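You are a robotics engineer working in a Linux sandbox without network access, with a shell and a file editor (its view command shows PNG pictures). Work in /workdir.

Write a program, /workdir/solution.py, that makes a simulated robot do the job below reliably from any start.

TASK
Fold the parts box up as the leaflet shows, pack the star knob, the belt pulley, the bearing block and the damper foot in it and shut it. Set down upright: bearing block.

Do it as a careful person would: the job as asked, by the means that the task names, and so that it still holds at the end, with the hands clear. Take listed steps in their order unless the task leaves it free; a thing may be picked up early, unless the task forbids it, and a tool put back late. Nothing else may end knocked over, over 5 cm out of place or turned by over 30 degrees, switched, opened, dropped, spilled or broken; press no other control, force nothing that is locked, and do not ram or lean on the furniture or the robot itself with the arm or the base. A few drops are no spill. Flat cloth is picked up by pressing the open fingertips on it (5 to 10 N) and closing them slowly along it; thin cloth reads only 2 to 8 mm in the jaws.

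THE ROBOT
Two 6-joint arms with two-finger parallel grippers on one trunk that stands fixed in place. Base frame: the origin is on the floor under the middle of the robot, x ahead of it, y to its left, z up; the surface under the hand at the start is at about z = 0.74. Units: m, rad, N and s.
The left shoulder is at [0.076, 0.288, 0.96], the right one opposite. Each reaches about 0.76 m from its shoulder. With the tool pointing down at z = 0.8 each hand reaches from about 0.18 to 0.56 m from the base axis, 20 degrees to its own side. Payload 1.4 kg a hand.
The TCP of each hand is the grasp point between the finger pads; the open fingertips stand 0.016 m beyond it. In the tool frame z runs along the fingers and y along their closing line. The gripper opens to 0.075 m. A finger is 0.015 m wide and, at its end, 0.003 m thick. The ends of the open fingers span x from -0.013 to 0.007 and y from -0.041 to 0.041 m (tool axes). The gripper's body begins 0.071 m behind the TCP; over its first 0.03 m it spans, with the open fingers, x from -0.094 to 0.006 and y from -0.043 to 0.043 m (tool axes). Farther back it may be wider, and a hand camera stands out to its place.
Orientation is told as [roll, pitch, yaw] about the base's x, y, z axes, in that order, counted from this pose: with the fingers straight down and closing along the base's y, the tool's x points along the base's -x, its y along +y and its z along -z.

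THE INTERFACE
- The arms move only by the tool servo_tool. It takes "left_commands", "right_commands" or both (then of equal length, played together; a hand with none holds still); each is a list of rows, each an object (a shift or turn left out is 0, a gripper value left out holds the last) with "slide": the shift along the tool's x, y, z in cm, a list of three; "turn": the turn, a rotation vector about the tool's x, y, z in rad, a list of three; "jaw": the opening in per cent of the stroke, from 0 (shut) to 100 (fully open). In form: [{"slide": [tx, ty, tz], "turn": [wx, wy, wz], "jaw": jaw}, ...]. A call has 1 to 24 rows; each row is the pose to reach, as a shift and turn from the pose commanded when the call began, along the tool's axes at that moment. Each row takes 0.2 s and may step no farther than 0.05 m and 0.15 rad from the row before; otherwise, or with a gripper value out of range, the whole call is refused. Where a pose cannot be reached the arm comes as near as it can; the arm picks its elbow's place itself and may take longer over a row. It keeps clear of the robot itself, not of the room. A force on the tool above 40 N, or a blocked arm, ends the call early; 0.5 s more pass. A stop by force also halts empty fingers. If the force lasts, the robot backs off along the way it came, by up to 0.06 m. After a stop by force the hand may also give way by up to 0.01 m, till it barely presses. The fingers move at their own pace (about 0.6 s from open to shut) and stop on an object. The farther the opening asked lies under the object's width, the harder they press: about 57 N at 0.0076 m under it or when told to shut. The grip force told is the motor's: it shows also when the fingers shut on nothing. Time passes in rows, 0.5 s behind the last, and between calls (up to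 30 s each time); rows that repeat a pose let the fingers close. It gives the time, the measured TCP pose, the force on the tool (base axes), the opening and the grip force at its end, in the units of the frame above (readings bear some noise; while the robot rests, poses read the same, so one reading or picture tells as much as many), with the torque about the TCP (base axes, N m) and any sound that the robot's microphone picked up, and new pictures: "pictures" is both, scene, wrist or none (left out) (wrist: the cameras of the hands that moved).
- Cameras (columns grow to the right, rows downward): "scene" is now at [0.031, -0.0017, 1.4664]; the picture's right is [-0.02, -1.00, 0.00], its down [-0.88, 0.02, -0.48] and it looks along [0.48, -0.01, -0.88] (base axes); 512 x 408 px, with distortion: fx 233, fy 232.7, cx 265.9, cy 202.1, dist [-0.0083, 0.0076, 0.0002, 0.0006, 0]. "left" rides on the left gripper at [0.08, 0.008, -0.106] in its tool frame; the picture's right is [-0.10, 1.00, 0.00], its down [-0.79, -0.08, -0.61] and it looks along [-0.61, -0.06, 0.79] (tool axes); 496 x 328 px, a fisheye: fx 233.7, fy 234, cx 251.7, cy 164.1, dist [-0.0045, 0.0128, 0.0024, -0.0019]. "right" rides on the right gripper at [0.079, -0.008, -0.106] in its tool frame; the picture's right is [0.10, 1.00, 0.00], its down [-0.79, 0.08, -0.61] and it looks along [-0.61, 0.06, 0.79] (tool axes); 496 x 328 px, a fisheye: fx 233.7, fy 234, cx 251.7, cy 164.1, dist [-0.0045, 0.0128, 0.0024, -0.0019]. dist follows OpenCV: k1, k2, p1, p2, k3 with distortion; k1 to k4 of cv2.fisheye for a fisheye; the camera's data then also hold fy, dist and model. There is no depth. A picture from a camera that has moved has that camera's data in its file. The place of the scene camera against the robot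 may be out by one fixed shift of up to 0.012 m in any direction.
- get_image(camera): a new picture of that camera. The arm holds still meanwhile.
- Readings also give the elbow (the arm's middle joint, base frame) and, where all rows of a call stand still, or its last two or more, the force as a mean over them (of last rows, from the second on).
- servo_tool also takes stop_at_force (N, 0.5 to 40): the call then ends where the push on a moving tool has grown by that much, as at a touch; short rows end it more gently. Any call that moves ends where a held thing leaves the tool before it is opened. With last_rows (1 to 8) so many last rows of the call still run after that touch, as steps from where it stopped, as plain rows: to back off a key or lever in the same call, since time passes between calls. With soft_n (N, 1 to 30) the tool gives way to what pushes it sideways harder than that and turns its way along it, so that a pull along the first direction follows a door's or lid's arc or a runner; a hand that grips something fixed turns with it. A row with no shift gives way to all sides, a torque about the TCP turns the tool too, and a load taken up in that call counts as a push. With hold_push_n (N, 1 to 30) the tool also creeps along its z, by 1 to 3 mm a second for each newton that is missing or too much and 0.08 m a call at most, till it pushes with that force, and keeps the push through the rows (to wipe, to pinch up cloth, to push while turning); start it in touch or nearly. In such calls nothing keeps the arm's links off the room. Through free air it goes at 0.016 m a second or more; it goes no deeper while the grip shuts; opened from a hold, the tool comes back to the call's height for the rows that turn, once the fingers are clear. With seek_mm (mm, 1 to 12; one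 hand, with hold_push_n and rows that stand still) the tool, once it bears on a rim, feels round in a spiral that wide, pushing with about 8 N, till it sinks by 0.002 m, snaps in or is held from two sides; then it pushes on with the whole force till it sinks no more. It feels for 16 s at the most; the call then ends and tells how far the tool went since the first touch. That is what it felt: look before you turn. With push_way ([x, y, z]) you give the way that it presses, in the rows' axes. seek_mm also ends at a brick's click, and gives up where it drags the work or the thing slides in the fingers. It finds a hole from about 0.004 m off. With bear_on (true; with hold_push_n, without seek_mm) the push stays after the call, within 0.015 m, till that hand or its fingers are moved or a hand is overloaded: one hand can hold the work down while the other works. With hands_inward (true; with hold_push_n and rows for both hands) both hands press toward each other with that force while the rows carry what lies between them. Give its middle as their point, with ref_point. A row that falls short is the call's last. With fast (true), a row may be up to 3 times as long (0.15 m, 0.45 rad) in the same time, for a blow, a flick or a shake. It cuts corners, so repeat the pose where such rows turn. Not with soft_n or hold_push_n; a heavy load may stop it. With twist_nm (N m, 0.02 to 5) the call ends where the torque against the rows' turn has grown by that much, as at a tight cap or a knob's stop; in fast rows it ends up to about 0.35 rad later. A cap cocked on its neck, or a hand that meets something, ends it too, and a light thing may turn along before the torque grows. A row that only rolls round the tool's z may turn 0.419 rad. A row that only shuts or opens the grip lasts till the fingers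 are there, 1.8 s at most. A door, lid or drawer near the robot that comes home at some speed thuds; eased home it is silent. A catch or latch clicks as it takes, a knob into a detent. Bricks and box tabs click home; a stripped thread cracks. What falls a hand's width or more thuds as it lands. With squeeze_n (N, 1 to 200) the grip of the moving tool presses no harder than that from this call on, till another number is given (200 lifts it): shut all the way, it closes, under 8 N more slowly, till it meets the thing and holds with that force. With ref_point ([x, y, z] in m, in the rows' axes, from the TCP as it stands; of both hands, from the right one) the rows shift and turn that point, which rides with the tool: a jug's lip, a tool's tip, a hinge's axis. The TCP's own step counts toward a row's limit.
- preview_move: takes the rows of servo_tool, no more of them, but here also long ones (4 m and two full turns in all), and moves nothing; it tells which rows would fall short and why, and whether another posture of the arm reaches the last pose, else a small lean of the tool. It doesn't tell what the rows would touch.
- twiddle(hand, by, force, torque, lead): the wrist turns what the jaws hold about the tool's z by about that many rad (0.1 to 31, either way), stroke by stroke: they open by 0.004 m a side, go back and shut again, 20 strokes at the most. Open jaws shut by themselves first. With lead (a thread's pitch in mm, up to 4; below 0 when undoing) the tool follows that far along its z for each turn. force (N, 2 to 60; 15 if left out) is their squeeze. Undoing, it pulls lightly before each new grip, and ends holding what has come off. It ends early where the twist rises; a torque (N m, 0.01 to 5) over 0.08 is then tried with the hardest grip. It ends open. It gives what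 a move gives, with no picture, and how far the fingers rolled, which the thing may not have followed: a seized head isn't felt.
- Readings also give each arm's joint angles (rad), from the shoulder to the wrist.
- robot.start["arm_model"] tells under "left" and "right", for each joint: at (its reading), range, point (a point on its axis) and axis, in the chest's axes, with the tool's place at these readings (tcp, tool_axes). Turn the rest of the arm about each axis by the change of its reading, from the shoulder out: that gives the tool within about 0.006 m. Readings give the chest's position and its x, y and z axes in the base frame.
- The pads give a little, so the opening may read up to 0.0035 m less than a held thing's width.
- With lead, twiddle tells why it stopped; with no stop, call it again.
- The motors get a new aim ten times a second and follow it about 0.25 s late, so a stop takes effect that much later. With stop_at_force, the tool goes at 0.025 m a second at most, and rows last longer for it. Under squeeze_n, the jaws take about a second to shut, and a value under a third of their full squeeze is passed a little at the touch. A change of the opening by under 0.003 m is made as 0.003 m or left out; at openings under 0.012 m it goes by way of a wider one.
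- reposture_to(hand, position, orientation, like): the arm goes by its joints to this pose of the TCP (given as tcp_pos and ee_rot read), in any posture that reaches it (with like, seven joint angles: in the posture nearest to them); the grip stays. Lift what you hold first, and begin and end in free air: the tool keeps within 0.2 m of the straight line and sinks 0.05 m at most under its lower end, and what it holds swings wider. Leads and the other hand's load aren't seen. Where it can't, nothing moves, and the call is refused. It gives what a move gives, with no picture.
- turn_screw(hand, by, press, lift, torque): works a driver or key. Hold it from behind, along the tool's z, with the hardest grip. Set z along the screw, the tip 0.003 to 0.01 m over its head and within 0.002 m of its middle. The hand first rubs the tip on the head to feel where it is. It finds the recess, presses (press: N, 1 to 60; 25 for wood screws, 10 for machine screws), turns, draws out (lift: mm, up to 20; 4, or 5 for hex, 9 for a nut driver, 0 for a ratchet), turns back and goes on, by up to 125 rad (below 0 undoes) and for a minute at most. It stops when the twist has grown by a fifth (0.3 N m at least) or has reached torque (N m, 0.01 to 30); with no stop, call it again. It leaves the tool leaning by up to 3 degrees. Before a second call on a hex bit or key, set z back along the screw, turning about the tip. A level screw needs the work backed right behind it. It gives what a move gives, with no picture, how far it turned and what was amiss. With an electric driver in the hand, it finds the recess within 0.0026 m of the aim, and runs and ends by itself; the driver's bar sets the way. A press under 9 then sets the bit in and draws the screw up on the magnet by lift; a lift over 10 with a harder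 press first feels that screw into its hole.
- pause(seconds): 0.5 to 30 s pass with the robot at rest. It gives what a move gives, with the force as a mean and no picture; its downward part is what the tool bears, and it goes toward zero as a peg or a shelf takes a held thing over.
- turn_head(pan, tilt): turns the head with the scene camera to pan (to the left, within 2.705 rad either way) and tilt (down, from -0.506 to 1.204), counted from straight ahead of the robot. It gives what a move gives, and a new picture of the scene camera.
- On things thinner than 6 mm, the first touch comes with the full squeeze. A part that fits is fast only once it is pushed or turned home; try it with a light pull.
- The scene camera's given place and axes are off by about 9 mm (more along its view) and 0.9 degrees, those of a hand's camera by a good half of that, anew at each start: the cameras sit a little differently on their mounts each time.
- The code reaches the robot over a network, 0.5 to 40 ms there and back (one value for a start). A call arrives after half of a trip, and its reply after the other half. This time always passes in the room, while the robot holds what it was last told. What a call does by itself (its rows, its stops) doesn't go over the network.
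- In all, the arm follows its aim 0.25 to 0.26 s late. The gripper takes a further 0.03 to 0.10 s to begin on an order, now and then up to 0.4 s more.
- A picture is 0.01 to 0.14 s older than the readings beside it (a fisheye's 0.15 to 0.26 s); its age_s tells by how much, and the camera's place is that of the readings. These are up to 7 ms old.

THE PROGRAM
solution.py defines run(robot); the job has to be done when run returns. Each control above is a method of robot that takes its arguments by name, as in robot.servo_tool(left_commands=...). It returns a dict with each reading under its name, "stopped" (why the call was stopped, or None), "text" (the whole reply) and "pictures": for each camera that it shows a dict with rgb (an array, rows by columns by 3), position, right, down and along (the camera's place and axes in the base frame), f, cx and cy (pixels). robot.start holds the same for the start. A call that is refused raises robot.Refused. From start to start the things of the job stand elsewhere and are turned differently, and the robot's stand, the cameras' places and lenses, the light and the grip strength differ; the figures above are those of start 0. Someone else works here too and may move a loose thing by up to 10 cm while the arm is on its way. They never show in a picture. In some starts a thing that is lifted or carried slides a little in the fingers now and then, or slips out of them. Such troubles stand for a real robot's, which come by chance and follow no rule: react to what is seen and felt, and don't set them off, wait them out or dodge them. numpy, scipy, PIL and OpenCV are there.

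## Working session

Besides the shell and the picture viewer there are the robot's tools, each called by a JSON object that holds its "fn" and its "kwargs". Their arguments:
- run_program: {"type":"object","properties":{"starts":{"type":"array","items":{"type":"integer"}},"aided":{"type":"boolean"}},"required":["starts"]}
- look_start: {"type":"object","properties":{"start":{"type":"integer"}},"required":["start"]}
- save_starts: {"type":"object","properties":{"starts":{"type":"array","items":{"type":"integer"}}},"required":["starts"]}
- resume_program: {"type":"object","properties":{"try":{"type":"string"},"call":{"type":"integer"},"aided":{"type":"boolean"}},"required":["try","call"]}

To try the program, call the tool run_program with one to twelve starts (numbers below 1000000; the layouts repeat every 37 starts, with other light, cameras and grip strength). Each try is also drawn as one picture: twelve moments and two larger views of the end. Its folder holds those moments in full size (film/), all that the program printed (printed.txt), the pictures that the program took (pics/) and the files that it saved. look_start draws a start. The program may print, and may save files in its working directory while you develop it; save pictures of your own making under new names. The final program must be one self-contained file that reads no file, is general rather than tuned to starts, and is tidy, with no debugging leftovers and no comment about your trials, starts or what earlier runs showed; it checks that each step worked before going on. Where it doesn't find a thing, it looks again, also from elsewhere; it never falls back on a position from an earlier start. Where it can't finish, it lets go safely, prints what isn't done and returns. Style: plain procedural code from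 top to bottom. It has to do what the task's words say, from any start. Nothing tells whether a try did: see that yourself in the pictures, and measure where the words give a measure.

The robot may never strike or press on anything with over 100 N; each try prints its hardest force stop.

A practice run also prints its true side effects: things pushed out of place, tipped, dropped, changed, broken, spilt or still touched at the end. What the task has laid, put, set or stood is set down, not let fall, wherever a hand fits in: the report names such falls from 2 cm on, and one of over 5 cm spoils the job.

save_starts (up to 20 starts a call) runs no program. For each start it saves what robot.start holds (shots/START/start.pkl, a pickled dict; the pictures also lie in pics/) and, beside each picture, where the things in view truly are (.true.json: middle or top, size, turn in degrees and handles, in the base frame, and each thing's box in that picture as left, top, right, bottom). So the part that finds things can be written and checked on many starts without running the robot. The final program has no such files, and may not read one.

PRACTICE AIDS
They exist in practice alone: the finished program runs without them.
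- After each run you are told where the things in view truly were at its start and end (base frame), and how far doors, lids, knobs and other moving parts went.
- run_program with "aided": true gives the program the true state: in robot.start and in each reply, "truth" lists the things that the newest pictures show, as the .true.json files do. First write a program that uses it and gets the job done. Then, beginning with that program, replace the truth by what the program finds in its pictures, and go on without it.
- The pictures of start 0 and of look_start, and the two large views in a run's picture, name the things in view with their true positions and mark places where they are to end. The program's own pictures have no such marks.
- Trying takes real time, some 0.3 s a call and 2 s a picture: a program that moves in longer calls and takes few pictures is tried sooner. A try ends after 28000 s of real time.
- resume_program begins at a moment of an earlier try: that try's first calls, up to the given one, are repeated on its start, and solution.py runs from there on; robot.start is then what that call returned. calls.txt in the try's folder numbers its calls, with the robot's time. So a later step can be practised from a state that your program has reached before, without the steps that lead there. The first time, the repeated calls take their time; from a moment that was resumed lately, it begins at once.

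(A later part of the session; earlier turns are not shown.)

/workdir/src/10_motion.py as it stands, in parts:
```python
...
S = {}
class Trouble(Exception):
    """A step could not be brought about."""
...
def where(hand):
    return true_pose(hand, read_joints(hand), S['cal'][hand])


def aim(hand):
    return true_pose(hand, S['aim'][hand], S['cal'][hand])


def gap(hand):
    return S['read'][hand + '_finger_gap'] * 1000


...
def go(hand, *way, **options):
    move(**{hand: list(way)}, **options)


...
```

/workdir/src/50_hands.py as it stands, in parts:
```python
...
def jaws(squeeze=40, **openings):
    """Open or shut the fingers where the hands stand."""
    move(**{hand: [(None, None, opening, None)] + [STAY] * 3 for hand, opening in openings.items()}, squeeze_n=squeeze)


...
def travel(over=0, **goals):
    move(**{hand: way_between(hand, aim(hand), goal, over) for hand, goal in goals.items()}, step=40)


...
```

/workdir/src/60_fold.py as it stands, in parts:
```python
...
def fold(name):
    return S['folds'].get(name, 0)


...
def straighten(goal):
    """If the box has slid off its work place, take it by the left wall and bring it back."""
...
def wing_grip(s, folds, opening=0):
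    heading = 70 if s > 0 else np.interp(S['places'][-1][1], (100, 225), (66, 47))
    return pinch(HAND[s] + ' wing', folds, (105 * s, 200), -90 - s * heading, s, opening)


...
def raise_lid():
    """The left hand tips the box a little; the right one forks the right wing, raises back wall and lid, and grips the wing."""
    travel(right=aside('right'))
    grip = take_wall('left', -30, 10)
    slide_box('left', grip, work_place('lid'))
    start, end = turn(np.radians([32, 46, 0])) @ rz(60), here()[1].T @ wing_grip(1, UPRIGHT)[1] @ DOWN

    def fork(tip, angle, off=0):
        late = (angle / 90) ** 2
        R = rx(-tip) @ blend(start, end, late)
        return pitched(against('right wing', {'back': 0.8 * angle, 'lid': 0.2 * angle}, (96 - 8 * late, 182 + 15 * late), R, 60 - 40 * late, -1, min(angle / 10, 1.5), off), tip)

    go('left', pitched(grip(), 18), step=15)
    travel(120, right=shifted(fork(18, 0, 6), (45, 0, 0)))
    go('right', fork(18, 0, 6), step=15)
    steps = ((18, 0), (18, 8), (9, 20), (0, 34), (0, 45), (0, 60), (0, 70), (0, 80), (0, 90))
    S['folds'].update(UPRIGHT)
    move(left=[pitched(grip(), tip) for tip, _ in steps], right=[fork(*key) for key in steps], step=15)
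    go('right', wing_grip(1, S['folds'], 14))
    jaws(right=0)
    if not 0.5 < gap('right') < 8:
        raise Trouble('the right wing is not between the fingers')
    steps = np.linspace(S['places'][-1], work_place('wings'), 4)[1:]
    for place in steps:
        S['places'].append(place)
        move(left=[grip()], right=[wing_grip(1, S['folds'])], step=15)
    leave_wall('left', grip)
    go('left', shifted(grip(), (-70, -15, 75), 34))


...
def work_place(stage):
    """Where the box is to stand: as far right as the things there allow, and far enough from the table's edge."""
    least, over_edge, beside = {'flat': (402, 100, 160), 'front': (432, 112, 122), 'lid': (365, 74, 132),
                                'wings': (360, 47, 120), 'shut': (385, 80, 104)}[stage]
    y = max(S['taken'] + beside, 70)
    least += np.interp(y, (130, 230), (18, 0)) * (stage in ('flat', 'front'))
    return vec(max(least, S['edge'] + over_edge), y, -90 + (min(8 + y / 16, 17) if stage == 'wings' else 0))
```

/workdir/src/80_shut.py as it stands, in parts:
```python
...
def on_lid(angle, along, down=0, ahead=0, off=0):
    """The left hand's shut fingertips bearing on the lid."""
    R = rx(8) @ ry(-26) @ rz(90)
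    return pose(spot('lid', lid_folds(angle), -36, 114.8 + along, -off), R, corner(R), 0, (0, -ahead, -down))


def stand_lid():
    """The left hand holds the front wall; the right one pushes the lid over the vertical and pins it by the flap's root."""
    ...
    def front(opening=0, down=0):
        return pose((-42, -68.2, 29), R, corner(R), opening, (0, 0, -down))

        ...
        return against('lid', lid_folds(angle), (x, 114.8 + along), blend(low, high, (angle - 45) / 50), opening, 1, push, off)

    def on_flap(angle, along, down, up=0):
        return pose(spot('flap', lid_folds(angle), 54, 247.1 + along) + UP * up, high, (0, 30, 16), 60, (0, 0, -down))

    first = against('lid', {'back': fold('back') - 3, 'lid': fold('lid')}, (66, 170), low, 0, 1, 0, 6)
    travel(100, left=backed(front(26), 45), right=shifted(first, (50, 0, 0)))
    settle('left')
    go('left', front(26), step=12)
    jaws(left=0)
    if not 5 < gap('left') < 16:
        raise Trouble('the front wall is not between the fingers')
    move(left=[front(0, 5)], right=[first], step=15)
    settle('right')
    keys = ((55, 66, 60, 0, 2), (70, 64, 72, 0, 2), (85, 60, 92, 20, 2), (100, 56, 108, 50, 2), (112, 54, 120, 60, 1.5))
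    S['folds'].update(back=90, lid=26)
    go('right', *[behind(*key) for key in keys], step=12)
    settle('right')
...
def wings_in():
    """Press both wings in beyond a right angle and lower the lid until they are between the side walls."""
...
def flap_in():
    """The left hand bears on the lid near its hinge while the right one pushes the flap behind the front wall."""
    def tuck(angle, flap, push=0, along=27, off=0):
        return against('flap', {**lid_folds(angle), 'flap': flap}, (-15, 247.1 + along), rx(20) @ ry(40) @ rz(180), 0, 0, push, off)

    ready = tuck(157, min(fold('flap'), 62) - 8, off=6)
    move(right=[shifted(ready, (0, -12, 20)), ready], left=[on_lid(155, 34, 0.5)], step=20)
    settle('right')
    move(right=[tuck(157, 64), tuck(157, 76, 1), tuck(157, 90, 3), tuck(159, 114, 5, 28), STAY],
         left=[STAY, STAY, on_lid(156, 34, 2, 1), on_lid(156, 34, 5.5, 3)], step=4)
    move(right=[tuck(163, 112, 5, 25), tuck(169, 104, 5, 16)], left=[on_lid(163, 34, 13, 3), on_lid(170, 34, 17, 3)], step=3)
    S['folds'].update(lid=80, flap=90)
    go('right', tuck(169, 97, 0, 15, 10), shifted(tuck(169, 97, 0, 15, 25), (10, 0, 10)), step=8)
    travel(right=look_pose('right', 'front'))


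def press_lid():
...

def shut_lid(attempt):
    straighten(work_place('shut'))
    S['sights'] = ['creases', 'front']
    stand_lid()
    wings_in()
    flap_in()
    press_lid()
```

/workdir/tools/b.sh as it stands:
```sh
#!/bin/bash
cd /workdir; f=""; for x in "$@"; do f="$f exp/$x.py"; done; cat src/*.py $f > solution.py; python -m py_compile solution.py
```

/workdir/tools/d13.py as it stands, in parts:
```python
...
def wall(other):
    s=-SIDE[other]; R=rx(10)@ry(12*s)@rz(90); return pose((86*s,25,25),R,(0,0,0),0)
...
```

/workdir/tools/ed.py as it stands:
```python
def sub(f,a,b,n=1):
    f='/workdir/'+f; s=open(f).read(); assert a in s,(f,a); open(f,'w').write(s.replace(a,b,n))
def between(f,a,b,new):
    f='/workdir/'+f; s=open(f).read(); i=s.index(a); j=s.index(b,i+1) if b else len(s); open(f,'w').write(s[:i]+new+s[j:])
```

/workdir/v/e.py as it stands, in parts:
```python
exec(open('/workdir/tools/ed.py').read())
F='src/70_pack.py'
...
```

```bash
cd /workdir && python - <<'EOF'
exec(open('/workdir/tools/ed.py').read())
between('src/80_shut.py','def shut_lid(attempt):',None,'''def shut_lid(attempt):
    angle = fold('back') + fold('lid')
    if angle < 140:
        straighten(work_place('shut'))
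        S['sights'] = ['creases', 'front']
        stand_lid()
        wings_in()
    elif min(fold('left wing'), fold('right wing')) < 65 or angle > 163 and fold('flap') < 75:
        raise Trouble('a wing or the flap lies outside the box')
    else:
        travel(130, left=on_lid(angle, 34, off=10))
    if angle < 163:
        flap_in()
    press_lid()
''')
sub('src/80_shut.py','''    go('left', front(26), step=12)
''','''    go('left', front(26), step=12, stop_at_force=22)
''')
sub('src/80_shut.py','''    """The left hand bears on the lid near its hinge while the right one pushes the flap behind the front wall."""''',
'''    """The right hand pushes the flap behind the front wall; the left one bears on the lid only late, as the lid must not sink before."""''')
EOF
grep -n "stop_at_force" src/*.py; cat src/70_pack.py
```

```text
src/70_pack.py:264:    go(hand, *[holding(place, yaw + turned, lean_by, up, width + wider) for up, wider in ((6, 20), (6, 12), (6, 12), (0, 12))], stop_at_force=16)
src/70_pack.py:286:        go(hand, holding(goal, yaw, lean_by, 10), step=12, stop_at_force=18)
src/80_shut.py:48:    go('left', front(26), step=12, stop_at_force=22)


# ---------------------------------------------------------------- the parts
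# A part's place is x, y and the direction of its long side. It is seen as the union of a few convex bodies.

def rings(*sizes):
    return np.array([(radius * cos(a), radius * sin(a), z) for radius, z in sizes for a in range(0, 360, 20)])


def prism(*profile):
    return np.array([(x * s, y, z) for x, z in profile for s in (1, -1) for y in (13, -13)], float)


BLOCK, KNOB = 'bearing block', 'star knob'
PARTS = {BLOCK: (28, [prism((25, 0), (25, 7)), prism((14.5, 7), (14.5, 20), (7, 28))]),
         'damper foot': (41, [rings((21, 0), (21, 5), (14.5, 24))]),
         'belt pulley': (44, [rings((22, 0), (22, 22))]),
         KNOB: (42, [])}
FOOT = TABLE + 3.5
SPOTS = np.array([(x, y, 0) for y in (27, -25) for x in (-41, 41)], float)


def tints(pic):
    """The picture's colours, counted from those of the table."""
    red, yellow, light = colours(cv2.GaussianBlur(pic['rgb'].astype(np.float32), (0, 0), 0.7))
    wood = (abs(red - 0.25) < 0.2) & (abs(yellow - 0.42) < 0.28) & (light > 3.6)
    return [c - (np.median(c[wood]) if wood.any() else usual) for c, usual in ((red, 0.2), (yellow, 0.33), (light, 4.9))]


def find_knob(pic, cam, near):
    """Look for the knob's brass dot inside its even, grey head. Gives how plainly it shows (0 to 1) and the knob's place."""
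    X, Y = np.meshgrid(np.arange(S['edge'] - 30, 720, 1.5), np.arange(-400, 450, 1.5))
    uv = project(pic, cam, np.stack([X, Y, 0 * X + FOOT + 24], -1))
    red, yellow, light = [cv2.GaussianBlur(sample(c, uv), (0, 0), 1) for c in tints(pic)]

    def around(layer, radius):
        return np.array([np.roll(layer, (round(radius * cos(a) / 1.5), round(radius * sin(a) / 1.5)), (0, 1)) for a in range(0, 360, 30)])

    head, tint, shine = around(light, 11.5), around(yellow, 11.5), light + 0.6 * yellow
    dot = shine - around(shine, 10).max(0)
    unlike = abs(around(light, 29) - head.mean(0)) + 2 * abs(around(yellow, 29) - tint.mean(0))
    signs = [dot / 0.5, 2 - np.ptp(np.maximum(head, -1.4), axis=0) / 0.4, (0.07 - tint.max(0)) / 0.1, (around(red, 11.5).min(0) + 0.4) / 0.12,
             np.sort(unlike, 0)[3] / 0.3, (1.3 - abs(head.mean(0) + 1.3)) / 0.25]
    plain = np.min(signs, 0) * (uv[..., 1] < 0.72 * len(pic['rgb'])) * (1 if near is None else np.hypot(X - near[0], Y - near[1]) < 130)
    best = plain.argmax()
    weights = np.maximum(shine - shine.flat[best] + dot.flat[best] / 2, 0) * (np.hypot(X - X.flat[best], Y - Y.flat[best]) < 8) + 1e-12
    return min(plain.flat[best], 1), vec(np.average(X, weights=weights), np.average(Y, weights=weights), 0)


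def silhouette(name, pic, cam, place):
    image = np.zeros(pic['rgb'].shape[:2], np.uint8)
    for body in PARTS[name][1]:
        uv = project(pic, cam, body @ rz(place[2]).T + [*place[:2], FOOT])
        cv2.fillConvexPoly(image, cv2.convexHull(np.round(uv * 16).astype(np.int32)), 1, shift=4)
    return image


def centroid(image):
    m = cv2.moments(image)
    return vec(m['m10'], m['m01']) / max(m['m00'], 1)


def fit_part(name, pic, cam, blob, place):
    """Shift the part until its silhouette is centred on a blob. Gives their overlap (0 to 1) and the place."""
    for _ in range(3):
        uv = project(pic, cam, vec(*place[:2], FOOT + 12) + np.eye(3)[[2, 0, 1]] * [1, 1, 0])
        step = np.linalg.lstsq((uv[1:] - uv[0]).T, centroid(blob) - centroid(silhouette(name, pic, cam, place)), rcond=None)[0]
        place = place + [*np.clip(step, -25, 25), 0]
    own = silhouette(name, pic, cam, place)
    return (own & blob).sum() / (own | blob).sum(), place


def find_part(name, pic, cam, near=None):
    """The blob of the part's colour that is most like it (within 0.13 m of near): their overlap and the part's place."""
    if name == KNOB:
        return find_knob(pic, cam, near)
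    red, yellow, _ = tints(pic)
    mask = {BLOCK: (red < -0.42) & (yellow > -0.25), 'damper foot': (red > 0.3) & (yellow < 0.06), 'belt pulley': (red > 0.16) & (yellow > 0.12)}[name]
    mask = cv2.morphologyEx(mask.astype(np.uint8), cv2.MORPH_OPEN, disc(3))
    labels = np.zeros(mask.shape, np.float32)
    for i, contour in enumerate(cv2.findContours(mask, cv2.RETR_EXTERNAL, cv2.CHAIN_APPROX_NONE)[0]):
        cv2.drawContours(labels, [contour], 0, i + 1, cv2.FILLED)
    top = sample(labels, project(pic, cam, np.stack([MAP_X, MAP_Y, 0 * MAP_X + FOOT + 14], -1)), cv2.INTER_NEAREST).astype(int)
    best = 0, None
    for i in np.nonzero(abs(np.bincount(top.ravel()) * CELL ** 2 - 2700) < 2200)[0]:
        xy, blob = vec(MAP_X[top == i].mean(), MAP_Y[top == i].mean()), (labels == i).astype(np.uint8)
        if S['edge'] - 30 < xy[0] < 720 and (near is None or norm(xy - near[:2]) < 130):
            fit = max((fit_part(name, pic, cam, blob, vec(*xy, yaw)) for yaw in range(0, 180 if name == BLOCK else 1, 15)), key=lambda f: f[0])
            if name == BLOCK:
                fit = max((fit_part(name, pic, cam, blob, fit[1] + [0, 0, more]) for more in range(-9, 10, 3)), key=lambda f: f[0])
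            best = max(best, fit, key=lambda f: f[0])
    return best


def hand_picture(hand):
    """A picture of the hand's camera, and that camera's place in the base frame."""
    settle(hand)
    view, = snap(hand)
    position, R = expected_camera(view, S['cal'][hand], (0, 0, 0))
    return view['pic'], (position + UP * TABLE, R)


def peek(hand, p):
    """The same from a given pose, with the other hand out of the way."""
    if norm(aim(OTHER[hand])[0] - parked(OTHER[hand])[0]) > 30:
        park(OTHER[hand])
    pass_lid(hand, p, 110)
    return hand_picture(hand)


def survey_parts():
    """Find the loose parts: with the head camera, and those hidden from it with a hand's."""
    def note(pic, cam):
        for name in PARTS:
            if name not in S['parts']:
                overlap, place = find_part(name, pic, cam)
                if overlap > (0.55 if name == KNOB else 0.45):
                    S['parts'][name] = place
                    S['tray'].append(place)
        return len(S['parts']) == len(PARTS)

    last, S['parts'] = S['parts'], {name: S['parts'][name] for name in S['packed']}
    park(*SIDE)
    for pan, tilt in (S['gaze'], (-0.25, 1.1)):
        pic = call('turn_head', pan=pan, tilt=tilt)['pictures']['scene']
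        position, R = camera_of(pic)
        if note(pic, (position + S['gaze shift'], R)):
            return
    loose = [p for name, p in {**last, **S['parts']}.items() if name not in S['packed']]
    points = [np.mean(loose, 0) - [30, 0, 0]] * bool(loose) + [S['places'][-1]] + [vec(x, S['taken'] - 70) for x in (260, 400, 540)]
    for point in points:
        choices = [(hand, holding(point, yaw, by, 150, 75)) for by in (0, -12, 15) for yaw in range(0, 360, 30) for hand in SIDE]
        if note(*peek(*max(choices, key=lambda c: min(room(c[0], [c[1]]), 0.4)))):
            return


# ---------------------------------------------------------------- packing
# The hand leans about its closing line only, and (nearly) as much when it sets a part down as when it took it.

SHELL = np.vstack([grid(np.linspace(-94, 6, 8), np.linspace(-45, 45, 7), [-71]), grid(np.linspace(-94, 6, 6), [-55, 55], [-85, -110, -140]),
                   grid([-94, 6], np.linspace(-45, 45, 5), [-90, -115, -140]), grid([30, 65, 102], [-22, 0, 22], [-95, -115, -135])])
LEANS = (12, 20, 0, 28, 36, -12, -20, -28)
CARRY = 59


def holding(xy, yaw, lean_by, up=0, opening=None):
    """The pose with the finger ends round a part that stands at xy."""
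    R = rz(yaw) @ ry(-lean_by) @ DOWN
    return vec(*xy[:2], FOOT + 13.5 + up) - R @ vec(-1, 0, 11), R, opening, NO_LOAD


def from_panels(points, names):
    """How far points of the base frame are from these panels of the box."""
    (c, B), placed, apart = here(), frames(S['folds']), []
    for name in names:
        (R, t), outline = placed[name], np.array(PANELS[name][3])
        a = (points - c) @ (B @ R) - t @ R
        apart.append(norm(a - np.clip(a, [*outline.min(0), 0], [*outline.max(0), 3])))
    return np.min(apart, 0)


def clearance(p, others):
    """How far a hand stays from the box, from parts standing at the other places and from the things beside the tray."""
    fingers = finger_points(p[2])[::5]
    points, spare = p[0] + np.vstack([fingers, SHELL]) @ p[1].T, np.r_[np.zeros(len(fingers)), np.full(len(SHELL), 12)]
    on_tray = 70 - norm(points[:, None, :2] - np.array(S['tray'])[:, :2]).min(1)
    least = np.max([points[:, 2] - TABLE - 65, on_map(S['clear'], points[None])[0], on_tray * 9], 0)
    least = np.minimum(least, from_panels(points, set(PANELS) - {'floor'}))
    for other in others:
        least = np.minimum(least, np.hypot(np.maximum(norm(points[:, :2] - other[:2]) - 23, 0), np.maximum(points[:, 2] - FOOT - 26, 0)))
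    return (least - spare).min()


def pass_lid(hand, goal, over=0):
    """Travel between tray and box; by way of a place beside the box where the raised lid stands in the direct way."""
    def leeway(way):
        points = np.array([p + np.vstack([finger_points(56)[::9], SHELL, rings((25, 22))]) @ R.T for p, R, _, _ in way])
        return min(from_panels(np.linspace(points[:-1], points[1:], 4), carried_by('back')).min(), 200 * room(hand, way), 22)

    start, (c, B) = aim(hand), here()
    ways = [way_between(hand, start, goal, over)]
    if leeway(ways[0]) < 22:
        for x, y in ((150, 30), (185, 20), (150, -15), (220, 60)):
            for _, R, _, _ in ways[0][1:7:2]:
                via = vec(*(c + B @ vec(x, y, 0))[:2], ways[0][6][0][2]), R, goal[2]
                ways.append(way_between(hand, start, via, over) + way_between(hand, via, goal, over))
    go(hand, *max(ways, key=lambda way: leeway(way) - len(way) / 2), step=40)


def best_turns(xy, yaws, opening, others):
    """For each hand and lean, which of the yaws {yaw: liking} leaves most room for the arm and round the hand: {(hand, lean): (worth, yaw)}."""
    best = {}
    for lean_by in LEANS:
        for yaw, liking in yaws.items():
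            low, high = [holding(xy, yaw, lean_by, up, opening) for up in (2, CARRY + 10)]
            rooms = {hand: room(hand, [low, high]) for hand in SIDE}
            if max(rooms.values()) > 0:
                free = clearance(low, others)
                for hand in SIDE:
                    worth = min(100 * rooms[hand], 5 * free, 35)
                    if worth > 0:
                        worth = (worth + 0.1 * min(100 * rooms[hand], 60) + 0.2 * min(free, 15)) * liking * (1 - abs(lean_by - 12) / 220)
                    best[hand, lean_by] = max(best.get((hand, lean_by), (-99, 0)), (worth, yaw))
    return best


def spot_places():
    c, B = here()
    return c + SPOTS @ B.T


def in_box(place):
    c, B = here()
    return (abs(B.T @ (place - c))[:2] < [72, 57]).all()


def plan_packing(waiting):
    """Give each waiting part a free spot. Gives for each: worth, spot, hand, yaw and lean at the part, yaw and lean at the spot."""
    spots, every = spot_places(), dict.fromkeys(range(0, 360, 15), 1)
    free = [i for i in range(4) if i not in S['packed'].values()]
    puts = {i: best_turns(spots[i], every, 54, spots[list(S['packed'].values())]) for i in free}
    plans = {}
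    for name in waiting:
        place, others = S['parts'][name], [p for other, p in S['parts'].items() if other != name]
        square = {place[2] + yaw + off: 0.6 if off else 1 for yaw in (0, 90, 180, 270) for off in (0, -9, 9)}
        takes = best_turns(place, square if name == BLOCK else every, PARTS[name][0] + 20, others)
        for i in free:
            blocked = 100 * any(norm(p[:2] - spots[i][:2]) < 44 for p in others)
            choices = [(-999, i, 'right', (0, 0), (0, 0))]
            for (hand, lean_by), (taking, yaw) in takes.items():
                for (same_hand, new_lean), (putting, new_yaw) in puts[i].items():
                    if same_hand == hand and abs(new_lean - lean_by) <= 12:
                        worth = min(taking, putting)
                        worth *= 0.7 ** S['tried'].count((name, hand, lean_by)) * (1 if new_lean == lean_by else 0.35) if worth > 0 else 1
                        choices.append((worth - blocked, i, hand, (yaw, lean_by), (new_yaw, new_lean)))
            plans[name, i] = max(choices)
    order = max(permutations(free, len(waiting)), key=lambda order: sorted(plans[pair][0] for pair in zip(waiting, order)))
    return {name: plans[name, i] for name, i in zip(waiting, order)}


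def take_part(name, waiting, plan):
    """Hover over a part until it is seen where the hand aims, then grip it. Gives the plan that was followed."""
    width = PARTS[name][0]
    for _ in range(5):
        plan = plan or plan_packing(waiting)[name]
        worth, _, hand, (yaw, lean_by), _ = plan
        old = S['parts'][name]
        if worth < -4:
            raise Trouble('the %s cannot be reached' % name)
        overlap, place = find_part(name, *peek(hand, holding(old, yaw, lean_by, CARRY + 10, width + 20)), old)
        if overlap < 0.4:
            raise Trouble('the %s was not seen' % name)
        S['parts'][name], turned = place, wrap(2 * (place[2] - old[2])) / 2
        if norm(place[:2] - old[:2]) < 7 and abs(turned) < (10 if worth > 20 else 5) and overlap > 0.7:
            break
        plan = None
    else:
        raise Trouble('the %s was not seen clearly' % name)
    go(hand, *[holding(place, yaw + turned, lean_by, up) for up in (40, 23)], step=15)
    overlap, seen = find_part(name, *hand_picture(hand), place)
    if overlap > 0.5 and norm(seen[:2] - place[:2]) > 11:
        raise Trouble('the %s has moved' % name)
    S['tried'].append((name, hand, lean_by))
    go(hand, *[holding(place, yaw + turned, lean_by, up, width + wider) for up, wider in ((6, 20), (6, 12), (6, 12), (0, 12))], stop_at_force=16)
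    jaws(25, **{hand: 0})
    if abs(gap(hand) - width) > 7:
        raise Trouble('the %s is not between the fingers' % name)
    return plan


def pack_part(name, waiting, plan):
    """Carry a part over its spot, see whether the box is still there, and set the part down."""
    _, i, hand, (_, old_lean), (yaw, lean_by) = take_part(name, waiting, plan)
    held, tipped = gap(hand), abs(lean_by - old_lean)
    S['carrying'] = True
    try:
        go(hand, shifted((*aim(hand), None), (0, 0, CARRY)), step=15)
        for _ in range(3):
            goal = spot_places()[i]
            pass_lid(hand, holding(goal, yaw, lean_by, CARRY + tipped / 3))
            settle(hand)
            place = glance([hand], 0.3, [0], FAR_ROUND)
            if place is None or norm((place - S['places'][-1]) * [1, 1, 1.5]) < 6:
                break
            S['places'].append(place)
        go(hand, holding(goal, yaw, lean_by, 10), step=12, stop_at_force=18)
        settle(hand)
        go(hand, holding(goal, yaw, lean_by, tipped / 4 - 1.5), STAY, step=4)
    finally:
        S['carrying'] = False
    if gap(hand) < held - 12:
        raise Trouble('the %s has slipped from the fingers' % name)
    jaws(25, **{hand: min(gap(hand) + 10, 56)})
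    go(hand, holding(goal, yaw, lean_by, CARRY + 10), step=15)
    jaws(**{hand: 75})
    overlap, place = find_part(name, *hand_picture(hand), goal)
    if overlap < 0.3 or not in_box(place):
        raise Trouble('the %s is not seen in the box' % name)
    S['parts'][name], S['packed'][name] = goal * [1, 1, 0], i


def pack():
    S.update(parts={}, packed={}, tray=[], tried=[])
    survey_parts()
    for _ in range(10):
        waiting = [name for name in S['parts'] if name not in S['packed']]
        if len(S['packed']) == len(PARTS):
            return
        try:
            if not waiting:
                raise Trouble('a part was not found')
            plans = plan_packing(waiting)
            name = min(waiting, key=lambda name: (plans[name][0] <= 0, abs(plans[name][0])))
            pack_part(name, waiting, plans[name])
        except Trouble as trouble:
            print('packing: %s' % trouble)
            let_go()
            look()
            survey_parts()
    raise Trouble('not all parts are packed')
```

```bash
cd /workdir && for k in "jaws<raise_lid" "jaws<take_edge" "jaws<take_wall"; do echo $k; grep -h "$k" runs/1{18,19,22,24}_*/trace.txt | grep -oE " g[0-9]+" | sort | uniq -c | tr '\n' ' '; echo; done; sed -n '/^19[6-9] /,/^21[2] /p' runs/122_start101/trace.txt | cut -c1-190; echo; sed -n '/^20[7-9] /,/^22[0] /p' runs/124_start112/trace.txt | cut -c1-190
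```

```text
jaws<raise_lid
      1  g1      23  g2 
jaws<take_edge
      1  g0      46  g2 
jaws<take_wall
    115  g2 
196 travel<views_from:4 L[-75,-21,168] e0,-1,0 F0,1,-2 g75 R[75,-21,168] e-2,1,-3 F1,-3,0 g75  box d1,-2,-0   
197 snap<views_from:10 L[-75,-21,168] e0,-1,0 F2,0,-2 g75 R[75,-21,168] e-2,1,-3 F2,-2,-0 g75  box d1,-2,-0   
198 travel<raise_lid:2 R[348,-33,174] e-1,2,-3 F0,-3,-0 g75  box d2,-1,-0   
199 travel<take_wall:8 L[-86,-27,59] e1,-2,0 F0,-1,2 g27  box d2,-1,-0   
200 settle<take_wall:9 L[-86,-27,59] e-1,-1,-1 F-1,-1,1 g27  box d2,-1,-0   
201 take_wall:10 L[-86,-27,9] e-1,1,0 F0,0,1 g27  box d2,-1,-0   
202 jaws<take_wall:11 L[-86,-27,9] e-2,1,-1 F1,-2,0 g2     
203 slide_box:3 L[-86,-27,9] e-1,2,-1 F-1,-2,1 g2     
204 raise_lid:12 L[-86,-32,23] e-1,2,0 F1,1,-2 g2  box d0,-2,-0   
205 travel<raise_lid:13 R[126,186,74] e0,0,-0 F0,0,1 g61  box d0,-2,-0   
206 raise_lid:14 R[81,186,74] e0,1,-1 F0,-2,2 g61  box d0,-2,-0   
207 raise_lid:17 L[-86,-27,9] e0,5,8 F-1,-3,28 g2 R[88,76,125] e-1,-3,-1 F0,-2,-1 g20  box d2,12,-0   
208 raise_lid:18 R[90,85,122] e-1,-1,-0 F0,-3,0 g14  box d2,12,-0   
209 jaws<raise_lid:19 R[90,85,122] e0,-1,-1 F-1,-1,1 g1  box d2,12,-0   
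210 raise_lid:25 L[-86,-27,9] e-1,11,8 F-2,1,26 g3 R[90,85,122] e0,0,-1 F-1,-3,1 g1  box d3,14,-4   
211 raise_lid:25 L[-86,-27,9] e-3,18,8 F-3,3,24 g3 R[90,85,122] e0,1,-1 F0,-3,-0 g1  box d0,22,-3   
212 raise_lid:25 L[-86,-27,9] e-4,24,8 F-4,5,24 g3 R[90,85,122] e1,0,-2 F-1,-5,0 g1  box d-1,28,-3   

207 travel<raise_lid:2 R[348,-36,174] e1,1,1 F0,-1,-0 g75     
208 travel<take_wall:8 L[-86,-27,59] e-1,0,0 F0,-1,1 g27     
209 settle<take_wall:9 L[-86,-27,59] e0,0,0 F0,0,0 g27     
210 take_wall:10 L[-86,-27,9] e0,1,0 F1,0,1 g27     
211 jaws<take_wall:11 L[-86,-27,9] e0,0,-1 F0,-1,1 g2     
212 slide_box:3 L[-86,-27,9] e0,1,-0 F-1,-1,-0 g2     
213 raise_lid:12 L[-86,-32,23] e-1,-1,0 F1,1,-2 g2  box d0,-7,-1 t18   
214 travel<raise_lid:13 R[126,186,74] e0,-1,0 F1,-3,2 g60  box d0,-7,-1 t18   
215 raise_lid:14 R[81,186,74] e0,0,0 F1,-4,2 g60  box d0,-7,-1 t18   
216 raise_lid:17 L[-86,-27,9] e4,0,1 F0,-2,1 g2 R[88,76,125] e1,0,-1 F0,3,-2 g20 LID9 RW3 box d6,-3,-2 t4   
217 raise_lid:18 R[90,85,122] e1,2,-1 F0,-3,1 g14  box d5,-3,-2 t3   
218 jaws<raise_lid:19 R[90,85,122] e0,-1,-1 F1,-2,-0 g2 LID14 RW-1 box d4,0,-1 t3   
219 raise_lid:25 L[-86,-27,9] e3,2,1 F1,2,-1 g2 R[90,85,122] e-1,-1,-2 F0,-3,0 g2  box d4,2,-1 t3   
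220 raise_lid:25 L[-86,-27,9] e3,4,1 F2,2,-0 g2 R[90,85,122] e0,-1,-1 F-1,-4,2 g2  box d3,2,-1 t3   
```

```bash
cd /workdir && python - <<'EOF'
exec(open('/workdir/tools/ed.py').read())
sub('src/60_fold.py','''    go('right', wing_grip(1, S['folds'], 14))
    jaws(right=0)
    if not 0.5 < gap('right') < 8:''','''    if (where('left')[0] - aim('left')[0])[2] > 6:
        raise Trouble('the side wall has slid in the fingers')
    go('right', wing_grip(1, S['folds'], 14))
    jaws(right=0)
    if not 1 < gap('right') < 8:''')
EOF
grep -h "raise_lid:17" runs/1{18,19,22,24}_*/trace.txt | grep -oE "L\[[^]]*\] e[-0-9,]+" | awk '{split($2,a,","); print a[3]}' | sort -n | uniq -c | tr '\n' ' '; tools/b.sh r0 r1
```

```text
      1 -1       5 -0       8 0       8 1       1 3       1 8 
```

{"fn": "run_program", "kwargs": {"starts": [120,121,122,124,125,126,127,128,129,130], "aided": true}}

```text
start 120: the program ran to its end; ended at 1130 s after 470 calls; force stops 0; side effects: none; picture: runs/129_start120/film.png
truly, at the start (base frame, m): parts box middle [0.455, 0.271, 0.741], turned -22.0 degrees; star knob middle [0.38, 0.009, 0.756], turned -89.0 degrees; parts box inside top [0.456, 0.273, 0.743], turned -22.0 degrees; belt pulley middle [0.382, -0.063, 0.755], turned -89.0 degrees; bearing block middle [0.478, 0.012, 0.758], turned 1.0 degrees; damper foot middle [0.48, -0.06, 0.756], turned -89.0 degrees; parts box left front ear middle [0.319, 0.224, 0.741], turned to -0.0 degrees (shut 90.0, open 0.0); parts box left side middle [0.355, 0.312, 0.741], turned to 0.0 degrees (shut 90.0, open 0.0); order tray middle [0.431, -0.025, 0.747], turned -89.0 degrees; parts box front wall middle [0.42, 0.185, 0.741], turned to -0.0 degrees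 (shut 90.0, open 0.0); parts box wall top middle [0.411, 0.162, 0.741], turned to -0.0 degrees (shut 90.0, open 0.0); parts box inner wall middle [0.401, 0.139, 0.741], turned to 0.0 degrees (shut 90.0, open 0.0); parts box left back ear middle [0.39, 0.398, 0.741], turned to 0.0 degrees (shut 90.0, open 0.0); parts box back wall middle [0.49, 0.358, 0.741], turned to -0.0 degrees (shut 90.0, open 0.0); parts box right front ear middle [0.519, 0.142, 0.741], turned to -0.0 degrees (shut 90.0, open 0.0); blue t-shirt middle [0.488, -0.299, 0.777], its own corners (two of the hem, then the upper outer ends) [[0.464, -0.328, 0.745], [0.475, -0.269, 0.745], [0.458, -0.21, 0.745], [0.534, -0.345, 0.745]], the middle of its top edge [0.502, -0.272, 0.804], 19% lying open
truly, at the end (base frame, m): parts box middle [0.337, 0.132, 0.741], turned -76.0 degrees; star knob middle [0.319, 0.085, 0.755], turned -61.0 degrees; parts box inside top [0.339, 0.133, 0.743], turned -76.0 degrees; belt pulley middle [0.307, 0.167, 0.754], turned 73.0 degrees; bearing block middle [0.356, 0.177, 0.757], turned 56.0 degrees; damper foot middle [0.368, 0.098, 0.755], turned -45.0 degrees; parts box left lid wing middle [0.428, 0.248, 0.842], turned to 64.0 degrees (shut 90.0, open 0.0); parts box left side middle [0.316, 0.216, 0.763], turned to 89.4 degrees (shut 90.0, open 0.0); folded blue t-shirt middle [0.455, 0.645, 0.771], turned -89.0 degrees; parts box left back ear middle [0.389, 0.21, 0.763], turned to 88.4 degrees (shut 90.0, open 0.0); folded blue t-shirt middle [0.465, 0.65, 0.75], turned -91.0 degrees; blue t-shirt middle [0.488, -0.299, 0.777], its own corners (two of the hem, then the upper outer ends) [[0.464, -0.328, 0.745], [0.475, -0.269, 0.745], [0.458, -0.21, 0.745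], [0.534, -0.345, 0.745]], the middle of its top edge [0.502, -0.272, 0.804], 19% lying open; shirt basket middle [0.48, -0.29, 0.77], turned -90.0 degrees; parts box lid flap middle [0.477, 0.169, 0.907], turned to 65.1 degrees (shut 90.0, open 0.0); parts box wall top middle [0.271, 0.115, 0.785], turned to 86.1 degrees (shut 90.0, open 0.0); parts box lid middle [0.462, 0.165, 0.834], turned to 18.6 degrees (shut 90.0, open 0.0)
truly, parts that move: parts box left front ear turns from 90 (shut) to 0 (open) degrees: -0 at the start, -28.4 to 144 on the way, 89.5 at the end; parts box left side turns from 90 (shut) to 0 (open) degrees: 0 at the start, 0 to 146.7 on the way, 89.4 at the end; parts box front wall turns from 90 (shut) to 0 (open) degrees: -0 at the start, -0 to 90.8 on the way, 89.3 at the end; parts box wall top turns from 90 (shut) to 0 (open) degrees: -0 at the start, -0 to 97.7 on the way, 86.1 at the end; parts box inner wall turns from 90 (shut) to 0 (open) degrees: 0 at the start, 0 to 108.8 on the way, 92.9 at the end; parts box left back ear turns from 90 (shut) to 0 (open) degrees: 0 at the start, -28.4 to 150.3 on the way, 88.4 at the end; parts box back wall turns from 90 (shut) to 0 (open) degrees: -0 at the start, -2 to 90.6 on the way, 47.1 at the end; parts box right front ear turns from 90 (shut) to 0 (open) degrees: -0 at the start, -27.1 to 148.1 on the way, 89.5 at the end
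miss r 1; drag [17  7  9]; drag [10  2  1]; miss r 7; err [-14.5   4.2   1.1] edge 252 taken 54
67:; 78:RS13; 89:RS18 LS12; 99:LS86 LBE-13 LFE-13; 109:RS85 RBE-11 RFE-11; 120:RS78 RFE87; 131:LS78 LFE84; 146:RS86 LS86 FW22; 164:LFE90 FW89 IW89 WT90; 179:LBE88; 194:RBE84; 241:LS92 BW41 LW61 RW60 FL68; 263:bea l28 [ 0 -2] ; 285:bel l0 [-3  1] ; 308:dam l28 [-4 -7] ; 328:sta l12 [-3 -3] ; 332:; 344:; 359:glance-0.06; shut lid: the lid is not between the hands
367:BW48 LID17 d[-65 -18   9]; 375:; 389:; 404:glance-0.03; shut lid: the lid is not between the hands
412:RBE91 d[-60 -17  14]; 420:RBE86(95); 434:; 449:glance-0.10; shut lid: the lid is not between the hands
457:RBE93 d[-58 -21  16]; 465:RBE86(93); Stopped, as shut lid did not come about. Not done: shutting.

start 121: the program ran to its end; ended at 1010 s after 434 calls; force stops 0; side effects: none; picture: runs/129_start121/film.png
truly, at the start (base frame, m): parts box middle [0.412, 0.248, 0.741], turned 26.0 degrees; star knob middle [0.496, -0.042, 0.756], turned 98.0 degrees; parts box inside top [0.412, 0.249, 0.743], turned 26.0 degrees; belt pulley middle [0.485, 0.029, 0.755], turned 98.0 degrees; bearing block middle [0.399, -0.056, 0.758], turned -172.0 degrees; damper foot middle [0.388, 0.015, 0.756], turned 98.0 degrees; parts box left side middle [0.315, 0.2, 0.741], turned to 0.0 degrees (shut 90.0, open 0.0); parts box left front ear middle [0.358, 0.115, 0.741], turned to -0.0 degrees (shut 90.0, open 0.0); parts box front wall middle [0.454, 0.164, 0.741], turned to -0.0 degrees (shut 90.0, open 0.0); parts box wall top middle [0.465, 0.142, 0.741], turned to -0.0 degrees (shut 90.0, open 0.0); parts box left back ear middle [0.275, 0.283, 0.741], turned to 0.0 degrees (shut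 90.0, open 0.0); parts box inner wall middle [0.476, 0.12, 0.741], turned to 0.0 degrees (shut 90.0, open 0.0); parts box back wall middle [0.371, 0.332, 0.741], turned to -0.0 degrees (shut 90.0, open 0.0); blue t-shirt middle [0.388, -0.249, 0.777], its own corners (two of the hem, then the upper outer ends) [[0.364, -0.278, 0.745], [0.375, -0.219, 0.745], [0.358, -0.16, 0.745], [0.434, -0.295, 0.745]], the middle of its top edge [0.402, -0.222, 0.804], 19% lying open; shirt basket middle [0.38, -0.24, 0.77], turned -90.0 degrees; parts box right side middle [0.509, 0.296, 0.741], turned to 0.0 degrees (shut 90.0, open 0.0)
truly, at the end (base frame, m): parts box inside top [0.384, 0.177, 0.743], turned -88.0 degrees; folded blue t-shirt middle [0.355, 0.695, 0.771], turned -89.0 degrees; parts box left side middle [0.379, 0.263, 0.763], turned to 90.1 degrees (shut 90.0, open 0.0); blue t-shirt middle [0.388, -0.249, 0.777], its own corners (two of the hem, then the upper outer ends) [[0.364, -0.278, 0.745], [0.375, -0.219, 0.745], [0.358, -0.16, 0.745], [0.434, -0.295, 0.745]], the middle of its top edge [0.402, -0.222, 0.804], 19% lying open; parts box left lid wing middle [0.382, 0.26, 0.765], turned to 87.5 degrees (shut 90.0, open 0.0); folded blue t-shirt middle [0.365, 0.699, 0.75], turned -91.0 degrees; shirt basket middle [0.38, -0.24, 0.77], turned -90.0 degrees; parts box wall top middle [0.313, 0.174, 0.785], turned to 89.4 degrees (shut 90.0, open 0.0); parts box front wall middle [0.31, 0.174, 0.763], turned to 89.3 degrees (shut 90.0, open 0.0); parts box lid middle [0.387, 0.177, 0.781], turned to 92.5 degrees (shut 90.0, open 0.0); parts box back wall middle [0.453, 0.179, 0.763], turned to 90.4 degrees (shut 90.0, open 0.0)
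truly, parts that move: parts box left side turns from 90 (shut) to 0 (open) degrees: 0 at the start, 0 to 146.6 on the way, 90.1 at the end; parts box left front ear turns from 90 (shut) to 0 (open) degrees: -0 at the start, -28.1 to 140.1 on the way, 89.5 at the end; parts box front wall turns from 90 (shut) to 0 (open) degrees: -0 at the start, -0 to 90.8 on the way, 89.3 at the end; parts box wall top turns from 90 (shut) to 0 (open) degrees: -0 at the start, -0 to 97.6 on the way, 89.4 at the end; parts box left back ear turns from 90 (shut) to 0 (open) degrees: 0 at the start, -28 to 148.3 on the way, 89.8 at the end; parts box inner wall turns from 90 (shut) to 0 (open) degrees: 0 at the start, 0 to 103.9 on the way, 89.6 at the end; parts box back wall turns from 90 (shut) to 0 (open) degrees: -0 at the start, -0.9 to 90.6 on the way, 90.4 at the end; parts box right side turns from 90 (shut) to 0 (open) degrees: 0 at the start, 0 to 147.4 on the way, 89.7 at the end
miss r 1; drag [9 5 3]; drag [5 2 4]; drag [7 5 7]; miss l 0; miss l 1; miss l 2; miss l 3; drag [-37 -27  23]; drag [-5 -4  3]; miss r 7; err [ 1.5 -0.6  0. ] edge 194 taken 69
111:; 122:RS14; 133:RS18 LS12; 143:LS86 LBE-12 LFE-12; 153:RS86 RBE-14 RFE-14; 164:RS79 RFE87; 175:LS77 LFE82; 190:RS87 LS86 FW21; 211:LFE90 FW89 IW89 WT90; 226:LBE87; 241:RBE85(90); 288:LS92 BW38 LW60 RW61 FL64; 313:bel l20 [-2 -4] ; 336:bea l28 [ 2 -3] ; 361:dam l0 [-1 -4] ; 384:sta l36 [-4 -8] ; 388:; 400:; 433:RBE90 BW90 LID92 LW88 RW88 FL88; The box is folded, packed and shut.

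start 122: the program ran to its end; ended at 1174 s after 490 calls; force stops 0; side effects: none; picture: runs/129_start122/film.png
truly, at the start (base frame, m): parts box middle [0.45, 0.212, 0.741], turned -106.0 degrees; star knob middle [0.415, -0.001, 0.756], turned -112.0 degrees; parts box inside top [0.452, 0.212, 0.743], turned -106.0 degrees; belt pulley middle [0.388, -0.068, 0.755], turned -112.0 degrees; bearing block middle [0.506, -0.038, 0.758], turned -22.0 degrees; damper foot middle [0.479, -0.104, 0.756], turned -112.0 degrees; blue t-shirt middle [0.438, -0.299, 0.777], its own corners (two of the hem, then the upper outer ends) [[0.414, -0.328, 0.745], [0.425, -0.269, 0.745], [0.408, -0.21, 0.745], [0.484, -0.345, 0.745]], the middle of its top edge [0.452, -0.272, 0.804], 19% lying open; parts box inner wall middle [0.313, 0.251, 0.741], turned to 0.0 degrees (shut 90.0, open 0.0); parts box wall top middle [0.337, 0.245, 0.741], turned to -0.0 degrees (shut 90.0, open 0.0); parts box front wall middle [0.36, 0.238, 0.741], turned to -0.0 degrees (shut 90.0, open 0.0); shirt basket middle [0.43, -0.29, 0.77], turned -90.0 degrees; parts box right front ear middle [0.329, 0.134, 0.741], turned to -0.0 degrees (shut 90.0, open 0.0); parts box left front ear middle [0.388, 0.342, 0.741], turned to -0.0 degrees (shut 90.0, open 0.0); parts box right side middle [0.42, 0.108, 0.741], turned to 0.0 degrees (shut 90.0, open 0.0); parts box left side middle [0.48, 0.316, 0.741], turned to 0.0 degrees (shut 90.0, open 0.0); parts box back wall middle [0.54, 0.186, 0.741], turned to -0.0 degrees (shut 90.0, open 0.0)
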